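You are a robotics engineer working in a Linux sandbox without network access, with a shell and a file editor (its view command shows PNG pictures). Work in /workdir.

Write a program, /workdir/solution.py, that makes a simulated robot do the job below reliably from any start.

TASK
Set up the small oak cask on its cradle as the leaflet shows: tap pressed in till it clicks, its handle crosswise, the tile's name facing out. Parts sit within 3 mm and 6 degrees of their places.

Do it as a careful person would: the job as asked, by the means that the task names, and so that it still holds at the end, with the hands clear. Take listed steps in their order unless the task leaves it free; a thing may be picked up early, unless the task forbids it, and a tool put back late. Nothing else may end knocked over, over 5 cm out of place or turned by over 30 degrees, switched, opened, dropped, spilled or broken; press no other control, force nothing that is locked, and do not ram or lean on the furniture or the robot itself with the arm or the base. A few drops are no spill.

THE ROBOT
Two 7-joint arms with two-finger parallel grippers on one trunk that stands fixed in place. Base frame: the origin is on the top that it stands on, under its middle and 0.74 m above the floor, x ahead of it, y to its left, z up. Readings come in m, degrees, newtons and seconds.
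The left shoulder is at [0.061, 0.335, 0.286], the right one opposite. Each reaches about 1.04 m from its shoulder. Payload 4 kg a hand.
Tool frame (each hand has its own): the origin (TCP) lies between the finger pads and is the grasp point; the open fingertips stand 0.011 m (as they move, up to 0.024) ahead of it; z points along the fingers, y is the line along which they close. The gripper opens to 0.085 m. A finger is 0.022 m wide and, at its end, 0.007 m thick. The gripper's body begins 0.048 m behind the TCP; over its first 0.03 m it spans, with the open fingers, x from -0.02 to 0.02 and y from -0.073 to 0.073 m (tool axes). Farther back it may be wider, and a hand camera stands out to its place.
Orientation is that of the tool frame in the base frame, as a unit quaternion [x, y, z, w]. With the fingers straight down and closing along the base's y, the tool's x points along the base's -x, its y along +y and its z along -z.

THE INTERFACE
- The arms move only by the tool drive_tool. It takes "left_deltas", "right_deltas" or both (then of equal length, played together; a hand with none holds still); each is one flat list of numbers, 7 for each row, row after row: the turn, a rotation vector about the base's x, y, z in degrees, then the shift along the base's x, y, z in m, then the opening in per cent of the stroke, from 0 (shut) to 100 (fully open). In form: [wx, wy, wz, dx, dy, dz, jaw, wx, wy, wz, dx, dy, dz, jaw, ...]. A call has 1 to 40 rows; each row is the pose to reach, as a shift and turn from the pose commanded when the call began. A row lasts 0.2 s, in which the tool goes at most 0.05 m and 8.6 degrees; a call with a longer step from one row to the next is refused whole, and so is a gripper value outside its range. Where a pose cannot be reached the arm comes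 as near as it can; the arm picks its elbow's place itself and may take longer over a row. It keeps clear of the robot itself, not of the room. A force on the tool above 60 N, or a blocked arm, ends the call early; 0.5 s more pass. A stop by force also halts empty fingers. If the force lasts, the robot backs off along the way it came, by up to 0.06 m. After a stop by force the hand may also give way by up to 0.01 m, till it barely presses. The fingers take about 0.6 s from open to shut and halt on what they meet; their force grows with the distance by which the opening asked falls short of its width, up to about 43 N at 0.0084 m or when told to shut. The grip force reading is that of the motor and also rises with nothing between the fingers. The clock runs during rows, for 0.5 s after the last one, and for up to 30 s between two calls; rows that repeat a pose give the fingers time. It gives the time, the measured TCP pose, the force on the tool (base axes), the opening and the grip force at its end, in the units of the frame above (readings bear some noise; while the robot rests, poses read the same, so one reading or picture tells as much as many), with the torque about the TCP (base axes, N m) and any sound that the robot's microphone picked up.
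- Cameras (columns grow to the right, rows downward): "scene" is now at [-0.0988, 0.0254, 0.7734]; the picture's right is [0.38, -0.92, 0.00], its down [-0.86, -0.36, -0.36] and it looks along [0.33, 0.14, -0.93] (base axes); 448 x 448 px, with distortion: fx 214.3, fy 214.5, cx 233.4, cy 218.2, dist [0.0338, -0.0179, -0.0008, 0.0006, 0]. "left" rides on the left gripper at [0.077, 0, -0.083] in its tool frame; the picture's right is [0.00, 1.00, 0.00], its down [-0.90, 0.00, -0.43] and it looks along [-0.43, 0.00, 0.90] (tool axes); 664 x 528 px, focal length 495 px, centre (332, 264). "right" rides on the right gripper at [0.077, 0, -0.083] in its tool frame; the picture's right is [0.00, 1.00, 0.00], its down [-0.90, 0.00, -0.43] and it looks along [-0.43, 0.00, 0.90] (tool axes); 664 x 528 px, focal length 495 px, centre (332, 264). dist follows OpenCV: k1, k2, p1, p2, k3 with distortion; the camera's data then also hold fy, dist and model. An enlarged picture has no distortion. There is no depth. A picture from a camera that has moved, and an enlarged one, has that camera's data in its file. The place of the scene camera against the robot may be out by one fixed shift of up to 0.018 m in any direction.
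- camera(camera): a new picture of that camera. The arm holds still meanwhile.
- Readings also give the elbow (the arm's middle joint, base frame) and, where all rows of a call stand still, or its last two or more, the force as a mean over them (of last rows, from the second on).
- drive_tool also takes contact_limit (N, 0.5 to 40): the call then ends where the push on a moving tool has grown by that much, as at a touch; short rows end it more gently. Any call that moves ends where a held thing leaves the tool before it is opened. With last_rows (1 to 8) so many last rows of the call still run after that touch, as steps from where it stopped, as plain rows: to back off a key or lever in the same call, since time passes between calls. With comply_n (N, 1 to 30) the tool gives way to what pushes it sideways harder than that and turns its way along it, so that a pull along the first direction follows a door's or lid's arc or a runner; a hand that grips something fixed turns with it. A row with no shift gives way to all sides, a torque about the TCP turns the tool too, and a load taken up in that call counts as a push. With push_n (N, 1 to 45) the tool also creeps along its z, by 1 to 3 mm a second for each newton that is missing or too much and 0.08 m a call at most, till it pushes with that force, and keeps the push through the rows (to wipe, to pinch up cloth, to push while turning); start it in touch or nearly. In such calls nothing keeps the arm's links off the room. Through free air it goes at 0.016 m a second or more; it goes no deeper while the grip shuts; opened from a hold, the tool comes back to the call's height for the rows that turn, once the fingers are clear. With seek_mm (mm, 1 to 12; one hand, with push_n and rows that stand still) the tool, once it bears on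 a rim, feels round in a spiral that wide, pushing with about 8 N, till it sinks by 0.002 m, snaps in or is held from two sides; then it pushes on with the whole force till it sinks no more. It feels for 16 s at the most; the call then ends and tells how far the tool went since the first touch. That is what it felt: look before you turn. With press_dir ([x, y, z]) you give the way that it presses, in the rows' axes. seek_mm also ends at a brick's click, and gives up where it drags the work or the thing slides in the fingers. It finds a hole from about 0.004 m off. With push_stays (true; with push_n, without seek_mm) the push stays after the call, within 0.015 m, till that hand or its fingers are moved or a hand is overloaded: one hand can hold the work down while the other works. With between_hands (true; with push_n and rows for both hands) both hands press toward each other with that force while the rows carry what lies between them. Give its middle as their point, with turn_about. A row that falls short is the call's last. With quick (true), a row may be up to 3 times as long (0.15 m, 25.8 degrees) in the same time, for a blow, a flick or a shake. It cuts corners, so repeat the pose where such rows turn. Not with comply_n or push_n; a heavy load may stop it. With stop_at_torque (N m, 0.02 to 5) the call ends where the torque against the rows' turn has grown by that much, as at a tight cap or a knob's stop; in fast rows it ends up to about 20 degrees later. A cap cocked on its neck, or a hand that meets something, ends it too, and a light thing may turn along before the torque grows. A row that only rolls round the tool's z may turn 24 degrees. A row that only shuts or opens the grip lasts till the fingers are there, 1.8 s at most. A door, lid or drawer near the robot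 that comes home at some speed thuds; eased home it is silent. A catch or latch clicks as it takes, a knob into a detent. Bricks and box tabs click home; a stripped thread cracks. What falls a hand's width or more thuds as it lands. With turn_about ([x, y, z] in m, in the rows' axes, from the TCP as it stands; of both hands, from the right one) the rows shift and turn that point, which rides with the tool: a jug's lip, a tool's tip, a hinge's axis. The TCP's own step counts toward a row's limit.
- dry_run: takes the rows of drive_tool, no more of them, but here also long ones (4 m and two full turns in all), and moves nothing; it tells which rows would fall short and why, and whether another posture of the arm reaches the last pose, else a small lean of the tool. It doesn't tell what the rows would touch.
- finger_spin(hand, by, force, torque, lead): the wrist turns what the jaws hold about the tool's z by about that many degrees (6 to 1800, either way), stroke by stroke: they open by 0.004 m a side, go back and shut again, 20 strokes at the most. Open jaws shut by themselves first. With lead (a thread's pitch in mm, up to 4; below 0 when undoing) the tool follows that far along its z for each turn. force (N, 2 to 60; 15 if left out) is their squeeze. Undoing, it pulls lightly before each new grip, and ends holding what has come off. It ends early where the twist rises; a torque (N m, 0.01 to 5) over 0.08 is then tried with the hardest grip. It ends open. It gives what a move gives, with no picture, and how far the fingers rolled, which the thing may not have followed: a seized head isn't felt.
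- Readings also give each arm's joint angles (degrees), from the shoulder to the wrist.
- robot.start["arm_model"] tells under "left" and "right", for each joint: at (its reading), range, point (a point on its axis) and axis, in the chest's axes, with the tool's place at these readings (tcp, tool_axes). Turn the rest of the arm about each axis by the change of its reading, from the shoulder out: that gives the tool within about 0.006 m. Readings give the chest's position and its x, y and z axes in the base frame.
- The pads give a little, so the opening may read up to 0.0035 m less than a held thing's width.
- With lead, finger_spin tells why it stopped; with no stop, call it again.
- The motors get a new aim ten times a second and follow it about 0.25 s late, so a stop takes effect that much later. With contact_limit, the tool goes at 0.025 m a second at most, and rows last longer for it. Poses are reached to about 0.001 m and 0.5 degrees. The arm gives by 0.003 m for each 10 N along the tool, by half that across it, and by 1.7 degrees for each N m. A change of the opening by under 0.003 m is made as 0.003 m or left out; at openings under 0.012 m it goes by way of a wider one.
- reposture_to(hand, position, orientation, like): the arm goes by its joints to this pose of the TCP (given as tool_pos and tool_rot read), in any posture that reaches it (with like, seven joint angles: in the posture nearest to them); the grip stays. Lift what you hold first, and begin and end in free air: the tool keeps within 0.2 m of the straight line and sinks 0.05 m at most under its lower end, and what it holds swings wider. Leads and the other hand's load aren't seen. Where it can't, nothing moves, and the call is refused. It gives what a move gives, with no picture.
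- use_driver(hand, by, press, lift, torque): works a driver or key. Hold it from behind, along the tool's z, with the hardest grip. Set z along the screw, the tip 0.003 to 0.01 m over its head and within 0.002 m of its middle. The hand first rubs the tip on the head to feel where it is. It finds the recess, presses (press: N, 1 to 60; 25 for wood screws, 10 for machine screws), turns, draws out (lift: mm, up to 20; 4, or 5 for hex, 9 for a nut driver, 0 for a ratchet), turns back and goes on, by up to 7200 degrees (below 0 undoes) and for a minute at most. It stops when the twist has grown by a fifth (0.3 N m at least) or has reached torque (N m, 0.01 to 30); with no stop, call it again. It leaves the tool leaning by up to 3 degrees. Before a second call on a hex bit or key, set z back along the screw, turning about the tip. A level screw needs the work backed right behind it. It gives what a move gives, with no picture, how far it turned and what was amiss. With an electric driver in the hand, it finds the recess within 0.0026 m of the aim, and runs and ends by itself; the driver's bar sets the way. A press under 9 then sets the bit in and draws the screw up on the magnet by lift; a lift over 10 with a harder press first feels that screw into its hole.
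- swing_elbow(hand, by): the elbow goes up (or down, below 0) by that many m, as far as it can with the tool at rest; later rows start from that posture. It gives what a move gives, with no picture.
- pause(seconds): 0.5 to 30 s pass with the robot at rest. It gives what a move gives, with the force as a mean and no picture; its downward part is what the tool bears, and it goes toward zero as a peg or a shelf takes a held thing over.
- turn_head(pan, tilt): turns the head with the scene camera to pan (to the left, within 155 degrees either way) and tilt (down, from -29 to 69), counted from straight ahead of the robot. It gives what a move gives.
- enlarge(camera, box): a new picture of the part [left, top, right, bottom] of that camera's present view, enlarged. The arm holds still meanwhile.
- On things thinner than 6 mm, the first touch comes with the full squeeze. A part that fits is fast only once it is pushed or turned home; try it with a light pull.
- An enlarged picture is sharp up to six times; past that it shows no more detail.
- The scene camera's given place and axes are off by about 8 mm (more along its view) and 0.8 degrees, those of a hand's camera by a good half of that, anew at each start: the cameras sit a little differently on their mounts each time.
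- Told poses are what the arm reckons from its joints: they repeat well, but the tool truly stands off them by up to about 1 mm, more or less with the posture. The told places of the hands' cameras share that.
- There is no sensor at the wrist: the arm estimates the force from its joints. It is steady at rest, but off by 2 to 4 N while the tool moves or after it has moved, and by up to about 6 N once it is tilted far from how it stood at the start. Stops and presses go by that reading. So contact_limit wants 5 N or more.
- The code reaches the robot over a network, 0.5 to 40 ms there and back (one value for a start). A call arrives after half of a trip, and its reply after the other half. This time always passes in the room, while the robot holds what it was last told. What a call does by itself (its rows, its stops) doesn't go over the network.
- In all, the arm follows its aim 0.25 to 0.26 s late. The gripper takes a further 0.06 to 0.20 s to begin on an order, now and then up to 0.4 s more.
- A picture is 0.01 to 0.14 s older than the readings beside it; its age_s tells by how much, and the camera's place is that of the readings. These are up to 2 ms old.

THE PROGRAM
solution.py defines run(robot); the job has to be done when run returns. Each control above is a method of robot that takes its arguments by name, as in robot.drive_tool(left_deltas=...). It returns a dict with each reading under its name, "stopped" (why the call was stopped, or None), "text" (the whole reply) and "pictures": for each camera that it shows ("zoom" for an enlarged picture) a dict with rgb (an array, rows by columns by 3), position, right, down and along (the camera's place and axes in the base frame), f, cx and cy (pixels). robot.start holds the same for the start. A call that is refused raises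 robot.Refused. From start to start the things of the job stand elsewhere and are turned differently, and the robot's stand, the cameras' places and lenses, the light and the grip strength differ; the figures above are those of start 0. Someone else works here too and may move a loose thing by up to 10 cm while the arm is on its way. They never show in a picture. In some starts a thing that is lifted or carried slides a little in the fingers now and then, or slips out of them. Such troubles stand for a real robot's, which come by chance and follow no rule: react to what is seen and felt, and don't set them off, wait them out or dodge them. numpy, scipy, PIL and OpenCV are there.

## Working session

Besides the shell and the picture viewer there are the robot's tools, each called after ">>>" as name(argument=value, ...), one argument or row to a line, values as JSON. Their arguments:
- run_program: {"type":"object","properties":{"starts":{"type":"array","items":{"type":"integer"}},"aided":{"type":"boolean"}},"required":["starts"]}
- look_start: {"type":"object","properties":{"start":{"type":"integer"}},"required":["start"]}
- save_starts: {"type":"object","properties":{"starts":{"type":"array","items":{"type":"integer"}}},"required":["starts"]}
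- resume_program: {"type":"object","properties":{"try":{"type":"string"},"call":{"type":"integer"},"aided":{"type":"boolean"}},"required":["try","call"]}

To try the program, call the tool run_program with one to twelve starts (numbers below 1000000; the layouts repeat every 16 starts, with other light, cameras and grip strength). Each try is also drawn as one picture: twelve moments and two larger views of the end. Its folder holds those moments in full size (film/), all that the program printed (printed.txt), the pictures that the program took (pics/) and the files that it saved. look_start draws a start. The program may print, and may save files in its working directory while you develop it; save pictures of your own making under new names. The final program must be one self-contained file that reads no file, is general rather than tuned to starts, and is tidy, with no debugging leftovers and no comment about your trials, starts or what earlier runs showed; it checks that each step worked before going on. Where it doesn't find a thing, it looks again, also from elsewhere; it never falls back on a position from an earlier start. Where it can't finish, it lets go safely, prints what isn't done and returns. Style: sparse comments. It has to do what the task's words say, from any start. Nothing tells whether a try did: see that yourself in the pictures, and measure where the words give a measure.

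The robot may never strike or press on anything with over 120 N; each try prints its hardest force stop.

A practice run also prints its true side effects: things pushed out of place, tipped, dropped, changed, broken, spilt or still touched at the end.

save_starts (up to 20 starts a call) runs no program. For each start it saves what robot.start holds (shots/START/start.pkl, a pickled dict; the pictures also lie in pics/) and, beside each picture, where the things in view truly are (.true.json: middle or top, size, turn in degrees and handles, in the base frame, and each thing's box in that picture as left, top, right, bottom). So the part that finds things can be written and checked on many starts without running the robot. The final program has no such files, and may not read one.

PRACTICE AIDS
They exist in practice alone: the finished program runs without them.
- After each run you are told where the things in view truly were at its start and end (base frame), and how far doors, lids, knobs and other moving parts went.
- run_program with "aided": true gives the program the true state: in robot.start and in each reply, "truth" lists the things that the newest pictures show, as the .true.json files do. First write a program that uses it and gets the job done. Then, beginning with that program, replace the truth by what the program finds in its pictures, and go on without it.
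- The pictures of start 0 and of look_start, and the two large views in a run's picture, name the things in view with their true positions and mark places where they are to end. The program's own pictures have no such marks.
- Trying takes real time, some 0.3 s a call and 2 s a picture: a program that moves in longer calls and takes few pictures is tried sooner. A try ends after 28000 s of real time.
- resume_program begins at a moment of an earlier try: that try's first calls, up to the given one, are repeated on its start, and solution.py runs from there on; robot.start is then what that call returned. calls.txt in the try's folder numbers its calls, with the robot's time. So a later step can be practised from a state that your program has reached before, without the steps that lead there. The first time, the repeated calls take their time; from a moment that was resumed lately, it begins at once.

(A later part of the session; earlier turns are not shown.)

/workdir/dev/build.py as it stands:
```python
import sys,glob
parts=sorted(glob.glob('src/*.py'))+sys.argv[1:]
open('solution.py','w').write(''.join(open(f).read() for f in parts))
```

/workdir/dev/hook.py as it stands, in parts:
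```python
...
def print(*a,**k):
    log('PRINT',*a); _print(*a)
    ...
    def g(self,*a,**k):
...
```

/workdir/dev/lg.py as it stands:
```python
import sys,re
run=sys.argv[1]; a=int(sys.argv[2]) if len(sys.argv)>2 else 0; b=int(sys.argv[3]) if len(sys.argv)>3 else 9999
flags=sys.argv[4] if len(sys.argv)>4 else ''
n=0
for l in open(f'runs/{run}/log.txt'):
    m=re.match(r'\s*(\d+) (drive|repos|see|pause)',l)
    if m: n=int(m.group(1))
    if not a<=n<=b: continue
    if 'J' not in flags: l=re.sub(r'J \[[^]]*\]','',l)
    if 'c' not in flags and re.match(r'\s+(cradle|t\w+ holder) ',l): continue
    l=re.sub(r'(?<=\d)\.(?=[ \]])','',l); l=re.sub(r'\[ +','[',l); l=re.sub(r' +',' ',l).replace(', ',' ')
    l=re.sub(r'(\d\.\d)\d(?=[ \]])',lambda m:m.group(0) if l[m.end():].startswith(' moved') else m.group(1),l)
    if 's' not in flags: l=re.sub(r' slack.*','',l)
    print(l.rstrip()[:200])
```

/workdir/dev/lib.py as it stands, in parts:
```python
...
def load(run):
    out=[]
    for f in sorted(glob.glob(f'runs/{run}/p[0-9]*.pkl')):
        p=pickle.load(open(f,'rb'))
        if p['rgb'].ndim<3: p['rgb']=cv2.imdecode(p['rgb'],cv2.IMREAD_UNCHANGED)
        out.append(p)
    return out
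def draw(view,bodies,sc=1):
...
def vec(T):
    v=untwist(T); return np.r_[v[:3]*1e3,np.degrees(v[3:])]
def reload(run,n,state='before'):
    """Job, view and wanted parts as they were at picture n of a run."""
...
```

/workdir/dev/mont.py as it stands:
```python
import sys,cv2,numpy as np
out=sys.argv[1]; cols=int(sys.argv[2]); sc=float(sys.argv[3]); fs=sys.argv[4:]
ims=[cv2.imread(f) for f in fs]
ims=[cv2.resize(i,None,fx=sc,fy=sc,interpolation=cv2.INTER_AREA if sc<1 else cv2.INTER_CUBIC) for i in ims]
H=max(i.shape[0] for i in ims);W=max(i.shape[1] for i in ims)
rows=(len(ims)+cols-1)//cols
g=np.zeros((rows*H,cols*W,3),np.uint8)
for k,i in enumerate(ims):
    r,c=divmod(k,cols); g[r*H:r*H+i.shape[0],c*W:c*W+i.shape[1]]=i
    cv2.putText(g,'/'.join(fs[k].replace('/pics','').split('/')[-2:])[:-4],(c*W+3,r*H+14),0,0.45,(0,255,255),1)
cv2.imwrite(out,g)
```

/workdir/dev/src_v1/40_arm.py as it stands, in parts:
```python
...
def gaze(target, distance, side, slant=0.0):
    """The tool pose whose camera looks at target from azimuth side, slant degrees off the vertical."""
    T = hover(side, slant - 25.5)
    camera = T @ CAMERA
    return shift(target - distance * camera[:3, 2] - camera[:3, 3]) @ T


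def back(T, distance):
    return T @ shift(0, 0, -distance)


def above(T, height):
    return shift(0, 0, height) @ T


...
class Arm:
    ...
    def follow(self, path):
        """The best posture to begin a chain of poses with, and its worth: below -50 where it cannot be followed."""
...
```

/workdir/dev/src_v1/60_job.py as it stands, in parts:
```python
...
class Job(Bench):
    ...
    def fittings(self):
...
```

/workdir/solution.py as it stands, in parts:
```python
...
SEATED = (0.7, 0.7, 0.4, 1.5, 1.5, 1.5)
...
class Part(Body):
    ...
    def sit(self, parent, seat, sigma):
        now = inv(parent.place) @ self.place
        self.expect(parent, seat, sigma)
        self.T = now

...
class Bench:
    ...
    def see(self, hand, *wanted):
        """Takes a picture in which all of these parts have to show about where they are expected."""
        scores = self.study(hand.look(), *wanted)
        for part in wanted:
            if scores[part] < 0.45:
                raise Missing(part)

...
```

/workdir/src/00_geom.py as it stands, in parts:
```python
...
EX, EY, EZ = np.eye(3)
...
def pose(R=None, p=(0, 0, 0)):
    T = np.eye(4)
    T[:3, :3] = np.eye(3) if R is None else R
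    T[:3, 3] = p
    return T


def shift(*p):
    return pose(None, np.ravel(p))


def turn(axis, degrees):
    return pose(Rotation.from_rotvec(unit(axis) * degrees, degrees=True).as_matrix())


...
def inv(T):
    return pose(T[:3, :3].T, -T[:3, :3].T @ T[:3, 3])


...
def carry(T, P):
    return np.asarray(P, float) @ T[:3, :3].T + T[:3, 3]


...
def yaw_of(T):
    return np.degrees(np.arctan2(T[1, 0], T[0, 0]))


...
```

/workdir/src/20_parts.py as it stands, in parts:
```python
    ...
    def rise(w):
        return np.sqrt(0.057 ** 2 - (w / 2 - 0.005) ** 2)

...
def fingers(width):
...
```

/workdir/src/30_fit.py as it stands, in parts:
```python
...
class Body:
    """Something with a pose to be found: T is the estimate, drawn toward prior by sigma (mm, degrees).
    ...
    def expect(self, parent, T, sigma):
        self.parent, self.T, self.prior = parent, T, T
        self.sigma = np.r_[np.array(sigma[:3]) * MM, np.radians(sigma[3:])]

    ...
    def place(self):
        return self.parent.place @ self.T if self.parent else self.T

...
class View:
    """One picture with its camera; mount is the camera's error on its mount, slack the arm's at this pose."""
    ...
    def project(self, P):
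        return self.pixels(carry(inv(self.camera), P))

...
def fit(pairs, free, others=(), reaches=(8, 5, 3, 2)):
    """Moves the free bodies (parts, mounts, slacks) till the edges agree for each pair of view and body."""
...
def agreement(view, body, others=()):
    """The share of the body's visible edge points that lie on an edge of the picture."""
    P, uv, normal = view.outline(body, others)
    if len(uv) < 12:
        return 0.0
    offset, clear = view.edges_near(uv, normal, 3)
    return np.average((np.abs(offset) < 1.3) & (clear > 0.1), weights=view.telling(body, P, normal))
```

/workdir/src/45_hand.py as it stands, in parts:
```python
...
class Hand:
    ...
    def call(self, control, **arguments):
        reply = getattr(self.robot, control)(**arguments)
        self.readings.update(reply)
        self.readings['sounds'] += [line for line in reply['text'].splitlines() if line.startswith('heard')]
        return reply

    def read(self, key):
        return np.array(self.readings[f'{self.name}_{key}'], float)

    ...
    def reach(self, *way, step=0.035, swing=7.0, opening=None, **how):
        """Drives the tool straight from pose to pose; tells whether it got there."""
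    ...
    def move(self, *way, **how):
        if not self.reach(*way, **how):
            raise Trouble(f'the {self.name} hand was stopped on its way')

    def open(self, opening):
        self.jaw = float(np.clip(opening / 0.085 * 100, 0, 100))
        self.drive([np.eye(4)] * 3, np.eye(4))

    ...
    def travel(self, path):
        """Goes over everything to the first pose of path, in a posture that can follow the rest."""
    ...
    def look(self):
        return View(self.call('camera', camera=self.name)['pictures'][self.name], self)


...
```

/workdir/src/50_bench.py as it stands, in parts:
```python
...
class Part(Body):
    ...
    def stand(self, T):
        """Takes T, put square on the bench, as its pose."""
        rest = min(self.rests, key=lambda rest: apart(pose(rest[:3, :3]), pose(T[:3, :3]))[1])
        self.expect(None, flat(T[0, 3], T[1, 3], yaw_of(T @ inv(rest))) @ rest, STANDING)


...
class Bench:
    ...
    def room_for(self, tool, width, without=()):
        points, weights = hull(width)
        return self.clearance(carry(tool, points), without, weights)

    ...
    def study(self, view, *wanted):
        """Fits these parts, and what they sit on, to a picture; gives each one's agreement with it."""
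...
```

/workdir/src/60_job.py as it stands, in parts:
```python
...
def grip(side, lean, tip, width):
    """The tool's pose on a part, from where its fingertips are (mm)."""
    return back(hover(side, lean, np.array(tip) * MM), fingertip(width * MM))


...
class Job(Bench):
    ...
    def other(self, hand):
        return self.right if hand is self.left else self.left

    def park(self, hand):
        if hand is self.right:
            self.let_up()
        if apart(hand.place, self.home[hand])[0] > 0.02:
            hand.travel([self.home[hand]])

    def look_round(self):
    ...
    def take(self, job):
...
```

View /workdir/dev/m.png

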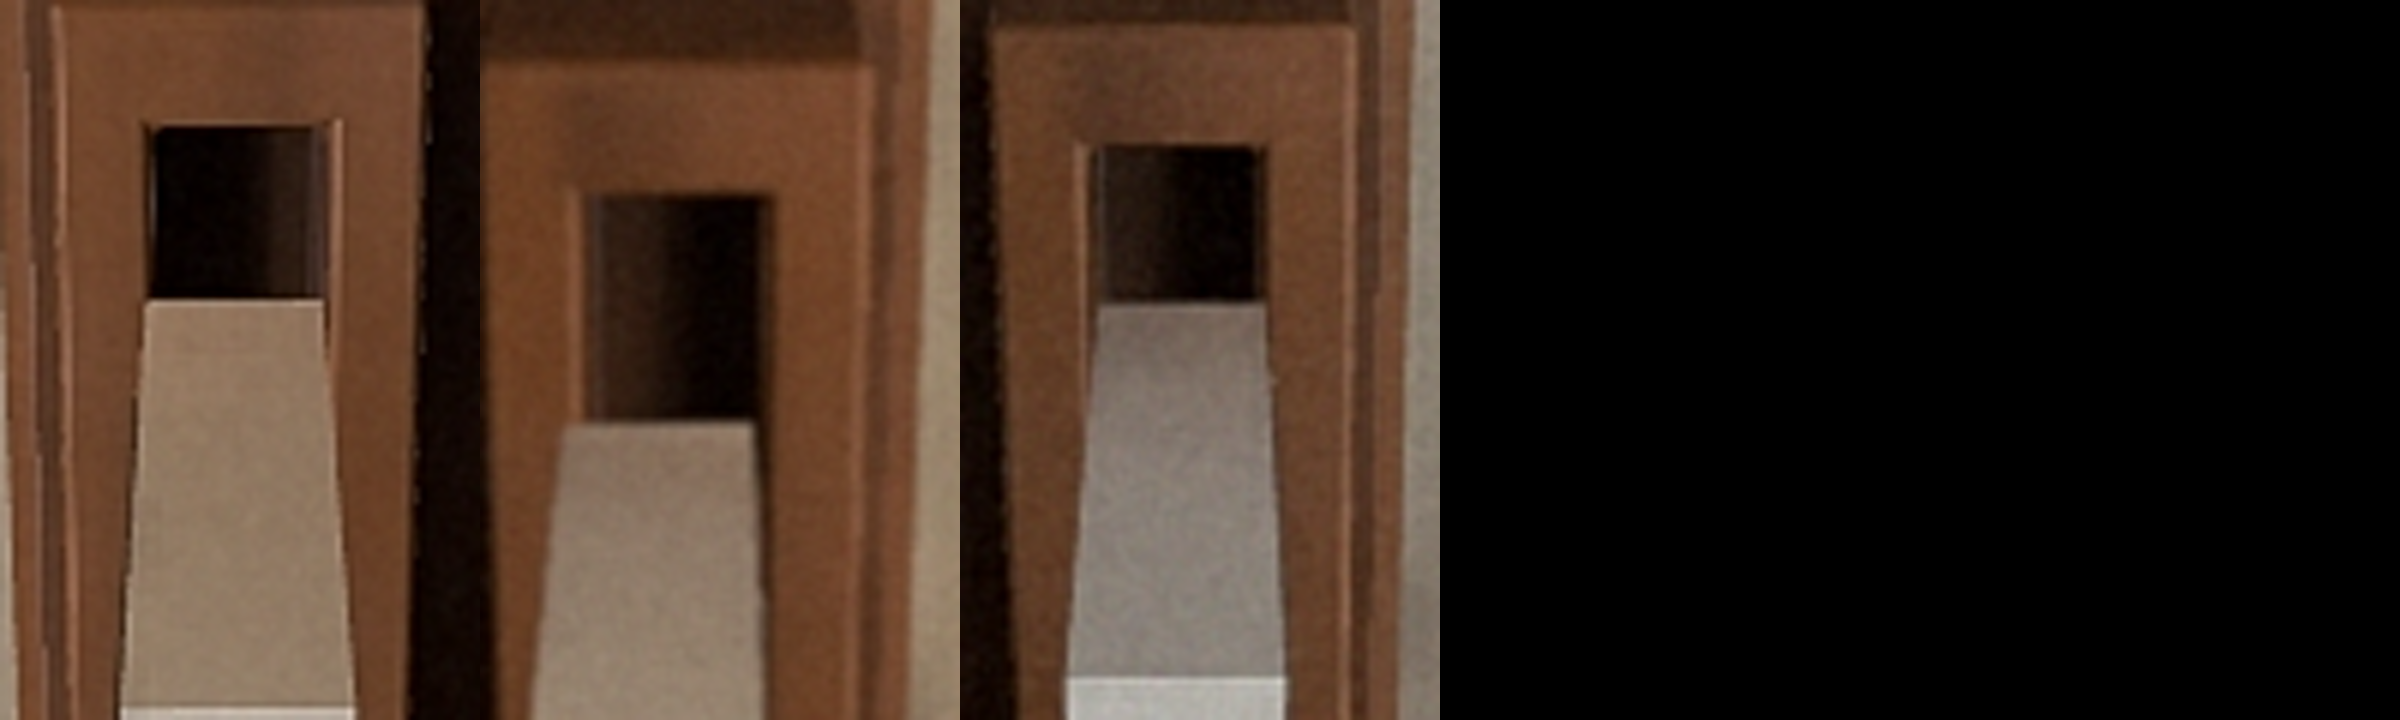

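```bash
cd /workdir && cat > dev/e12.py <<'E'

def run(robot):
    j=Job(robot)
    j.look_round()
    import copy
    for part in (j.tile,j.peg,j.cup,j.bung,j.handle,j.tap):
        job=j.fittings[part]; hand=job.hand; other=j.other(hand)
        holder,seat=part.parent,part.prior
        j.park(other)
        try:
            option=[g for g in job.grips if j.room_for(part.place@g.hold,g.opening,(part,))>0.002 and hand.arm.follow([part.place@g.hold,above(part.place@g.hold,0.2)])[1]>0]
            job.grip=min(option,key=lambda g:g.cost+abs(yaw_of(part.place@g.hold))/100)
            j.plan=lambda job:[back(job.part.place@job.grip.hold,0.05),job.part.place@job.grip.hold]
            was=part.place
            j.take(job)
            j.see(hand,part)
            lifted=hand.place
            hand.rise()
            s=1 if hand is j.right else -1
            show=shift(0.45,0.15-s*0.12,0.29)@turn(EZ,-yaw_of(hand.place)+(0 if abs(yaw_of(hand.place))<100 else 180))@pose(hand.place[:3,:3])
            hand.move(show,step=0.025,swing=5)
            j.see(hand,part)
            mid=carry(part.place,(part.shape.low+part.shape.high)/2)
            for side,slant in ((90*s,85),(50*s,85)):
                other.travel([gaze(mid,0.23,side,slant)])
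                j.study(other.look(),part)
                other.call('enlarge',camera=other.name,box=[232,164,432,364])
            j.park(other)
            hand.move(above(lifted,0.29-lifted[2,3]),step=0.025,swing=5)
            hand.move(above(was,0.03)@inv(part.T),step=0.02)
            j.see(hand,part,*([holder] if holder else []))
            hand.reach(was@inv(part.T),step=0.004)
            if holder: part.sit(holder,seat,SEATED)
            else: part.stand(was)
            hand.open(job.grip.opening); hand.move(back(hand.place,0.04)); j.see(hand,part)
        except Trouble as e:
            print('TROUBLE',part.name,e); hand.open(0.06); hand.rise()
E
python3 dev/build.py dev/hook.py dev/e12.py
```

```text
(no output)
```

>>> run_program(
  starts=[1],
)

```text
start 1: the program ran to its end; ended at 325 s after 171 calls; force stops 0; side effects: wc tap on the floor; picture: runs/019_start1/film.png
truly, at the start (base frame, m): cask cradle middle [0.356, 0.202, 0.042], turned 90.0 degrees; name tile middle [0.147, -0.108, 0.034], turned 58.0 degrees; drip cup middle [0.377, -0.094, 0.015], turned 62.0 degrees; small oak cask middle [0.159, 0.125, 0.074], turned -167.0 degrees; tap handle middle [0.324, 0.578, 0.032], turned 110.0 degrees; cask bung middle [0.305, 0.629, 0.031], turned 110.0 degrees; vent peg middle [0.187, -0.045, 0.033], turned 58.0 degrees; wooden tap middle [0.352, 0.5, 0.028], turned -160.0 degrees; tap holder middle [0.33, 0.559, 0.012], turned 110.0 degrees; cask chock middle [0.159, 0.125, 0.02], turned 103.0 degrees; tile holder middle [0.163, -0.083, 0.012], turned 58.0 degrees
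truly, at the end (base frame, m): cask cradle middle [0.356, 0.202, 0.042], turned 90.0 degrees; name tile middle [0.148, -0.108, 0.034], turned 58.0 degrees; drip cup middle [0.379, -0.095, 0.015], turned 62.0 degrees; small oak cask middle [0.159, 0.125, 0.074], turned -167.0 degrees; tap handle middle [0.326, 0.57, 0.029], turned -71.0 degrees; cask bung middle [0.306, 0.629, 0.031], turned 110.0 degrees; vent peg middle [0.187, -0.046, 0.033], turned 57.0 degrees; wooden tap middle [0.804, 0.291, -0.695], turned -138.0 degrees; tap holder middle [0.331, 0.559, 0.012], turned 110.0 degrees; cask chock middle [0.159, 0.125, 0.02], turned 103.0 degrees
TROUBLE handle the handle is not where it was expected
TROUBLE tap the right hand was stopped on its way
```

```bash
cd /workdir && python3 dev/lg.py 019_start1 15 200 | grep -v drive | cut -c1-150; python3 dev/lg.py 019_start1 140 200 | grep -E "drive|repos|REF"; ls runs/019_start1/pics | grep zoom.png
```

```text
 15 repos r [324.1 106.8 305 ] F [0.3 -3.2 0.2] [0.1 0.3 1.9] w 85.1
== take tile 16
 17 repos r [147.6 -108.3 290.2] F [0.3 -3.1 0.3] [0.6 0.2 0.9] w 85.1
19 see r
 tile 1.00 moved [-0.5 0.7 0.1 -0.2 0.1 0.1] seat [-0.2 0.0 0.1 -0.2 0.1 0.0]
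22 see r
 tile 0.96 moved [0.8 0.1 -0.0 0.0 -0.6 -0.1] seat [0.2 0.0 0.1 -0.1 -0.5 -0 ]
25 see r
 tile 0.91 moved [-0.9 0.0 -0.4 -0.4 0.9 -0.1 ] inhand [-0.8 0.0 44.0]
28 see r
 tile 0.92 moved [-0.2 0.7 -0.3 0.4 0.0 -0.1] inhand [-1.0 -0.0 44.1]
 29 repos l [449.1 147.7 309.8] F [-0.4 3.3 -2.2] [0.6 -0.5 0.2] w 85.1
30 see l
 tile 0.86 moved [0.1 -0.1 0.2 0.5 -0.5 -0.0] inhand [-0.9 0.0 43.9]
 32 repos l [525.4 120.4 309.7] F [-2.1 -1.3 -1.4] [0.4 -0.5 0.4] w 85.1
33 see l
 tile 0.88 moved [-0.1 -0.1 0.0 -0.0 -0.1 0.3] inhand [-1.0 0.1 43.8]
 35 repos l [360.1 640.2 300.2] F [1.7 -1.6 -1.2] [0.5 -0.3 0.4] w 85.1
38 see r
 tile 0.93 moved [0.0 -0.6 0.3 -0.5 0.6 -0.3] inhand [-0.8 -0.1 44.0]
42 see r
 tile 1.00 moved [0.6 0.1 -0.1 0.0 -0.0 0.3 ] seat [0.5 -0.3 0.0 -0.0 0.2 0.1]
== take vent peg 42
 44 repos r [188.2 -44.8 289.6] F [1.8 -1.7 -1.3] [0.3 -1.2 0.4] w 28.5
46 see r
 vent peg 0.75 moved [-0.0 0.7 0.0 -0.9 -0.4 -0.0] seat [-0.1 0.3 0.0 -1 -0.4 -0 ]
49 see r
 vent peg 0.91 moved [0.2 -0.4 0.0 0.2 0.2 0.0] seat [-0.0 -0.1 0.1 -0.7 -0.1 -0 ]
52 see r
 vent peg 0.74 moved [-0.2 0.3 -0.4 0.1 -0.3 0 ] inhand [0.3 -0.6 47.1]
55 see r
 vent peg 0.72 moved [0.1 -0.1 0.3 -0.0 -0.0 -0 ] inhand [0.3 -0.6 47.0]
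 56 repos l [451.7 148.3 306.8] F [-1.3 2.1 -1.3] [-0.8 0.2 0.9] w 85.1
57 see l
 vent peg 0.31 moved [0 0 0 0 0 0] inhand [0.3 -0.6 47.0]
 59 repos l [527.6 120.7 306.3] F [-1.8 -1.1 -1.7] [-0.7 0.2 0.9] w 85.1
60 see l
 vent peg 0.44 moved [0 0 0 0 0 0] inhand [0.3 -0.6 47.0]
 62 repos l [360.3 640 299.8] F [0.2 -1.2 -2.4] [-0.4 0.1 0.9] w 85.1
65 see r
 vent peg 0.74 moved [0.5 0.1 -0.2 0.1 -0.3 0.0] inhand [0.4 -0.8 47.0]
69 see r
 vent peg 0.70 moved [-0.8 0.0 0.4 -0.1 -1.0 -0.1] seat [-0.5 0.0 0.0 -0.3 -1.2 -0 ]
== take cup 69
 71 repos r [379.8 -95.1 290.2] F [0.2 -1.1 -2.4] [-0.3 -0.3 0.0] w 32.3
73 see r
 cup 0.97 moved [-1.1 0.8 0 -0 0 -0 ]
76 see r
 cup 0.98 moved [-0.0 0.1 0 -0 -0 0 ]
79 see r
 cup 0.94 moved [0.0 -0.4 0.1 -0.0 -0.1 0.0] inhand [0.1 0.0 31.0]
82 see r
 cup 0.91 moved [0.0 0.1 0.1 -0.0 -0.1 0.0] inhand [0.2 0.0 30.9]
 83 repos l [450.3 148.4 318.9] F [-1.9 1.5 -0.3] [0.0 -0.6 -0.5] w 85.1
84 see l
 cup 0.69 moved [-0.2 -0.0 -0.1 0.2 0.0 -0 ] inhand [0.0 0.0 31.0]
 86 repos l [526.3 121.2 318.6] F [-2.5 -0.4 -0.7] [0.0 -0.7 -0.2] w 85.1
87 see l
 cup 0.67 moved [-0.0 0.0 -0.0 0.1 -0.0 0 ] inhand [-0.0 0.0 31.1]
 89 repos l [359.9 640.2 300.2] F [0.0 -1.8 -2.0] [-0.1 -0.7 -0.3] w 85.1
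92 see r
 cup 0.93 moved [0.0 0.1 -0.0 -0.2 0.1 -0.0] inhand [0.1 0.0 31.0]
96 see r
 cup 0.99 moved [0.2 0.5 0 -0 -0 0 ]
 98 repos r [399.9 -250 300 ] F [0.1 -1.9 -1.9] [0.7 -0.6 1.4] w 75.6
== take bung 98
 99 repos l [305.5 628.3 290.2] F [0.9 0.5 -2.0] [0.5 -0.6 1.3] w 85.1
101 see l
 bung 0.99 moved [0.8 1.4 -0.0 0 0.1 0.0] seat [0.2 0.2 -0.0 0 0.1 0 ]
104 see l
 bung 0.91 moved [0.0 0.0 -0.0 -0.0 -0 -0.0] seat [0.3 0.2 0 -0.0 0.0 0 ]
107 see l
 bung 0.88 moved [-0.0 0.2 -1.7 -0.0 0.0 0.0] inhand [0.1 -0.0 44.2]
110 see l
 bung 0.80 moved [0.4 0.1 0.3 -0.0 0.0 -0.0] inhand [0.0 -0.1 44.3]
 111 repos r [450 151 306.6] F [-0.3 0.5 -1.1] [-2.1 1.0 0.5] w 75.6
112 see r
 bung 0.24 moved [0 0 0 0 0 0] inhand [0.0 -0.1 44.3]
 114 repos r [525.7 178.6 307.1] F [-0.4 0.4 -1.0] [-1.0 1.3 0.6] w 75.6
115 see r
 bung 0.57 moved [-0.1 -0.4 0.5 0.6 -0.4 -0 ] inhand [0.5 -0.2 43.7]
 117 repos r [399.9 -250.2 299.4] F [-0.4 0.5 -1.1] [0.1 0.5 0.4] w 75.6
120 see l
 bung 0.88 moved [-0.1 0.3 0.5 -0.6 0.4 0.0] inhand [0.1 -0.0 44.1]
124 see l
 bung 1.00 moved [0.1 -0.1 -0.1 0.4 -0.3 -0.2] seat [-0.2 -0.3 -0.1 0.2 -0.2 -0 ]
== take handle 124
 126 repos l [323 577.2 290.2] F [-0.6 0.7 -1.4] [0.4 0.7 0.4] w 47.1
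128 see l
 handle 0.96 moved [0.3 -0.6 0.2 -0.1 0.1 0.1 ] seat [0.1 -0.0 0.2 -0.1 0.1 0.0]
131 see l
 handle 0.83 moved [-0.1 0.0 -0.4 -0.0 0.0 -0.0] seat [-0 0.2 -0.1 -0.1 0.1 -0.0]
134 see l
 handle 0.82 moved [-0.1 0.3 -0.5 -0 -0 0.0] inhand [0.2 0.0 46.8]
137 see l
 handle 0.95 moved [49.5 0.4 -14.3 -0.3 -39.4 -0.3] inhand [-48.9 0.1 60.7]
 138 repos r [414.8 150.9 290.1] F [0.3 -0.9 -1.1] [-2.2 0.4 -1.0] w 75.6
139 see r
 handle 0.27 moved [0 0 0 0 0 0] inhand [-48.9 0.1 60.7]
 141 repos r [491.1 178.8 290.4] F [0.2 -1.0 -1.1] [-1.0 0.7 1.4] w 75.6
142 see r
 handle 0.04 moved [0 0 0 0 0 0] inhand [-48.9 0.1 60.7]
 144 repos r [400.2 -250.3 299.6] F [0.3 -0.9 -1.1] [0.4 -0.3 1.3] w 75.6
147 see l
 handle 0.95 moved [0.2 -0.5 0.6 -0.1 0.0 0.0] inhand [-49.1 0.1 60.9]
151 see l
 handle 0.08 moved [0.1 -1.2 0.2 -0.1 0.0 0 ] seat [0 -0 0 0 0 0]
PRINT TROUBLE handle the handle is not where it was expected
== take tap 153
 154 repos l [332.1 555.1 290.2] F [-1.3 0.3 -2.1] [0.2 -0.5 1.3] w 61.2
156 see l
 tap 0.83 moved [-0.1 -0.4 0.1 0.0 -0.4 0.1] seat [0.1 -0.1 0.1 0.0 -0.4 0.1]
159 see l
 tap 0.85 moved [-0.0 0.0 -0.1 -0.0 1.0 -0.1] seat [0.4 0.0 0.0 -0.0 0.5 -0.0]
162 see l
 tap 0.74 moved [0.2 0.0 -1.4 -0.3 -0.4 -0.5] inhand [0.3 -0.0 16.7]
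165 see l
 tap 0.85 moved [-0.2 -0.2 -0.3 0.0 -0.2 -0.0] inhand [0.2 -0.0 16.9]
 166 repos r [486.6 150.8 309.9] F [-0.3 1.0 -2.8] [-1.3 0.5 1.0] w 75.6
167 see r
 tap 0.72 moved [0.3 0.0 0.6 -0.1 -0.5 0.5] inhand [0.8 -0.1 16.5]
REFUSED reposture_to right it found no way there; nothing moved
PRINT TROUBLE tap the right hand was stopped on its way
 141 repos r [491.1 178.8 290.4] F [0.2 -1.0 -1.1] [-1.0 0.7 1.4] w 75.6
 144 repos r [400.2 -250.3 299.6] F [0.3 -0.9 -1.1] [0.4 -0.3 1.3] w 75.6
 145 drive l [323.1 577.7 291.4] F [-0.2 -2.6 -0.2] [0.4 -0.3 1.3] w 38.0
 146 drive l [324 578.6 118.5] F [0.6 -0.5 1.1] [0.5 -0.4 1.1] w 38.0
 148 drive l [323.4 578.3 88 ] F [1.2 1.7 -2.1] [0.3 -0.1 1.3] w 38.0
 149 drive l [323.4 578.3 88 ] F [1.2 1.8 -2.1] [0.4 -0.4 1.2] w 58.5
 150 drive l [315.1 602.6 119 ] F [-0.5 0.7 -1.2] [0.2 -0.4 1.3] w 58.5
 152 drive l [315.2 602.5 118.9] F [-0.4 0.7 -1.2] [0.4 -0.4 1.4] w 61.2
 153 drive l [314.8 602.5 289.9] F [0.2 0.1 -3.0] [0.3 -0.5 1.4] w 61.2
 154 repos l [332.1 555.1 290.2] F [-1.3 0.3 -2.1] [0.2 -0.5 1.3] w 61.2
 155 drive l [331.6 555.6 94.1] F [0.8 -0.4 -0.5] [0.0 -0.2 1.1] w 61.2
 157 drive l [333.3 549.1 80 ] F [-0.2 0.1 -0.7] [0.0 -0.6 1.2] w 44.5
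 158 drive l [339.4 533.6 49.9] F [-1.7 0.8 -1.2] [0.4 -0.4 1.2] w 44.5
 160 drive l [339.7 534 50.4] F [-2.0 0.8 -0.8] [0.2 -0.4 1.4] w 23.9
 161 drive l [339.8 533.8 75.3] F [0.0 -1.8 -2.1] [0.3 -0.4 1.2] w 23.9
 163 drive l [339.8 534.1 291.3] F [-0.4 -0.9 -1.1] [0.2 -0.1 1.1] w 23.9
 164 drive l [449.7 269.6 290.4] F [-0.4 1.0 -2.8] [0.2 -0.5 1.2] w 23.9
 166 repos r [486.6 150.8 309.9] F [-0.3 1.0 -2.8] [-1.3 0.5 1.0] w 75.6
REFUSED reposture_to right it found no way there; nothing moved
 169 drive r [553.4 175.4 309.9] F [-0.4 0.9 -2.7] [-1.6 0.1 0.3] w 75.6 right hand out of reach approached as far as the arm can: row 7 (row 7: the arm is stretched; short by 0.003 m and 1.0 degrees)
 170 drive l [449.6 269.7 290.4] F [-0.4 1.0 -2.5] [-2.1 -0.2 0.0] w 60.4 heard: thud thud
040_zoom.png
043_zoom.png
074_zoom.png
077_zoom.png
106_zoom.png
109_zoom.png
138_zoom.png
141_zoom.png
169_zoom.png
172_zoom.png
200_zoom.png
```

```bash
cd /workdir && python3 dev/mont.py dev/m.png 4 0.7 runs/019_start1/pics/{040,074,106,138,169,200}_zoom.png runs/019_start1/v134.jpg runs/019_start1/v137.jpg; python3 -c "
import cv2; print(cv2.imread('runs/019_start1/pics/040_zoom.png').shape)"
```

```text
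(528, 664, 3)
```

View /workdir/dev/m.png

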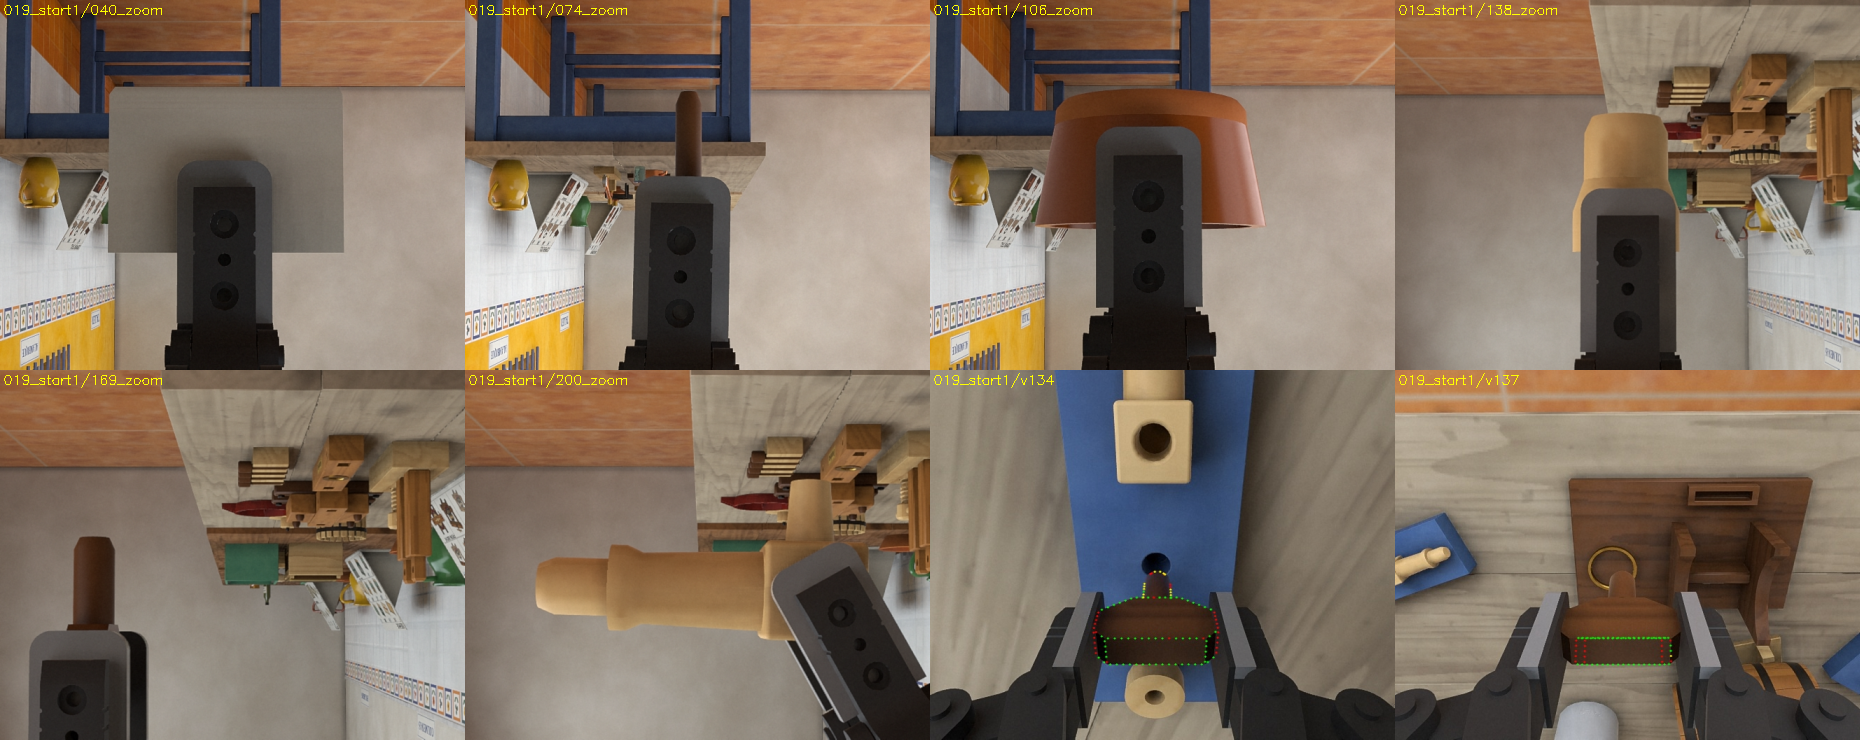

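```bash
cd /workdir && cat > dev/t17.py <<'E'
exec(open('dev/lib.py').read())
ims=[]
for n in (30,57,84,112,139,167):
    j,v,w=reload('019_start1',n,'after'); p=w[0]
    if n==139:
        j2,v2,w2=reload('019_start1',134,'after'); p.T=w2[0].T
    q=pickle.load(open(f'runs/019_start1/p{n+1:03d}.pkl','rb')); q['rgb']=cv2.imdecode(q['rgb'],cv2.IMREAD_UNCHANGED)
    z=View(q,v.hand); z.fingers=Body(fingers(0.085),shift(0,0,-5),parent=v.hand)
    p.expect(p.parent,p.T,(3,1,3,1,2,1)); 
    T0=p.T
    fit([(z,p)],[p],[],(14,8,5,3,2))
    print(p.name,vec(inv(T0)@p.T),agreement(z,p))
    im=draw(z,[p],3); c=z.project(carry(p.place,[0.05,0,0] if n==167 else [0,0,0.008]))*3
    x,y=int(c[0]),int(c[1]); W=600 if n in(30,84,167) else 300
    ims.append(im[max(y-330,0):y+330,max(x-W,0):x+W])
cv2.imwrite('dev/m.png',np.vstack([np.hstack([ims[0],ims[1],ims[3]]),np.hstack([ims[2],ims[4],ims[4]*0])]))
cv2.imwrite('dev/m2.png',ims[5])
E
python3 dev/t17.py
```

```text
tile [ 0.44 -0.78  0.36 -0.12 -0.04  0.68] 0.7857142857142857
vent peg [ 0.21 -0.41  0.46 -1.75 -1.01  0.01] 0.2976190476190476
cup [-0.56 -1.01 -0.48  0.    0.03 -0.  ] 0.6814814814814815
bung [ 0.3   0.43  0.21  0.61 -0.42 -0.  ] 0.168141592920354
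handle [-1.51  0.35  1.6   1.01  1.59  2.61] 0.375
tap [0.85 1.22 1.53 0.09 0.13 0.03] 0.6379310344827587
```

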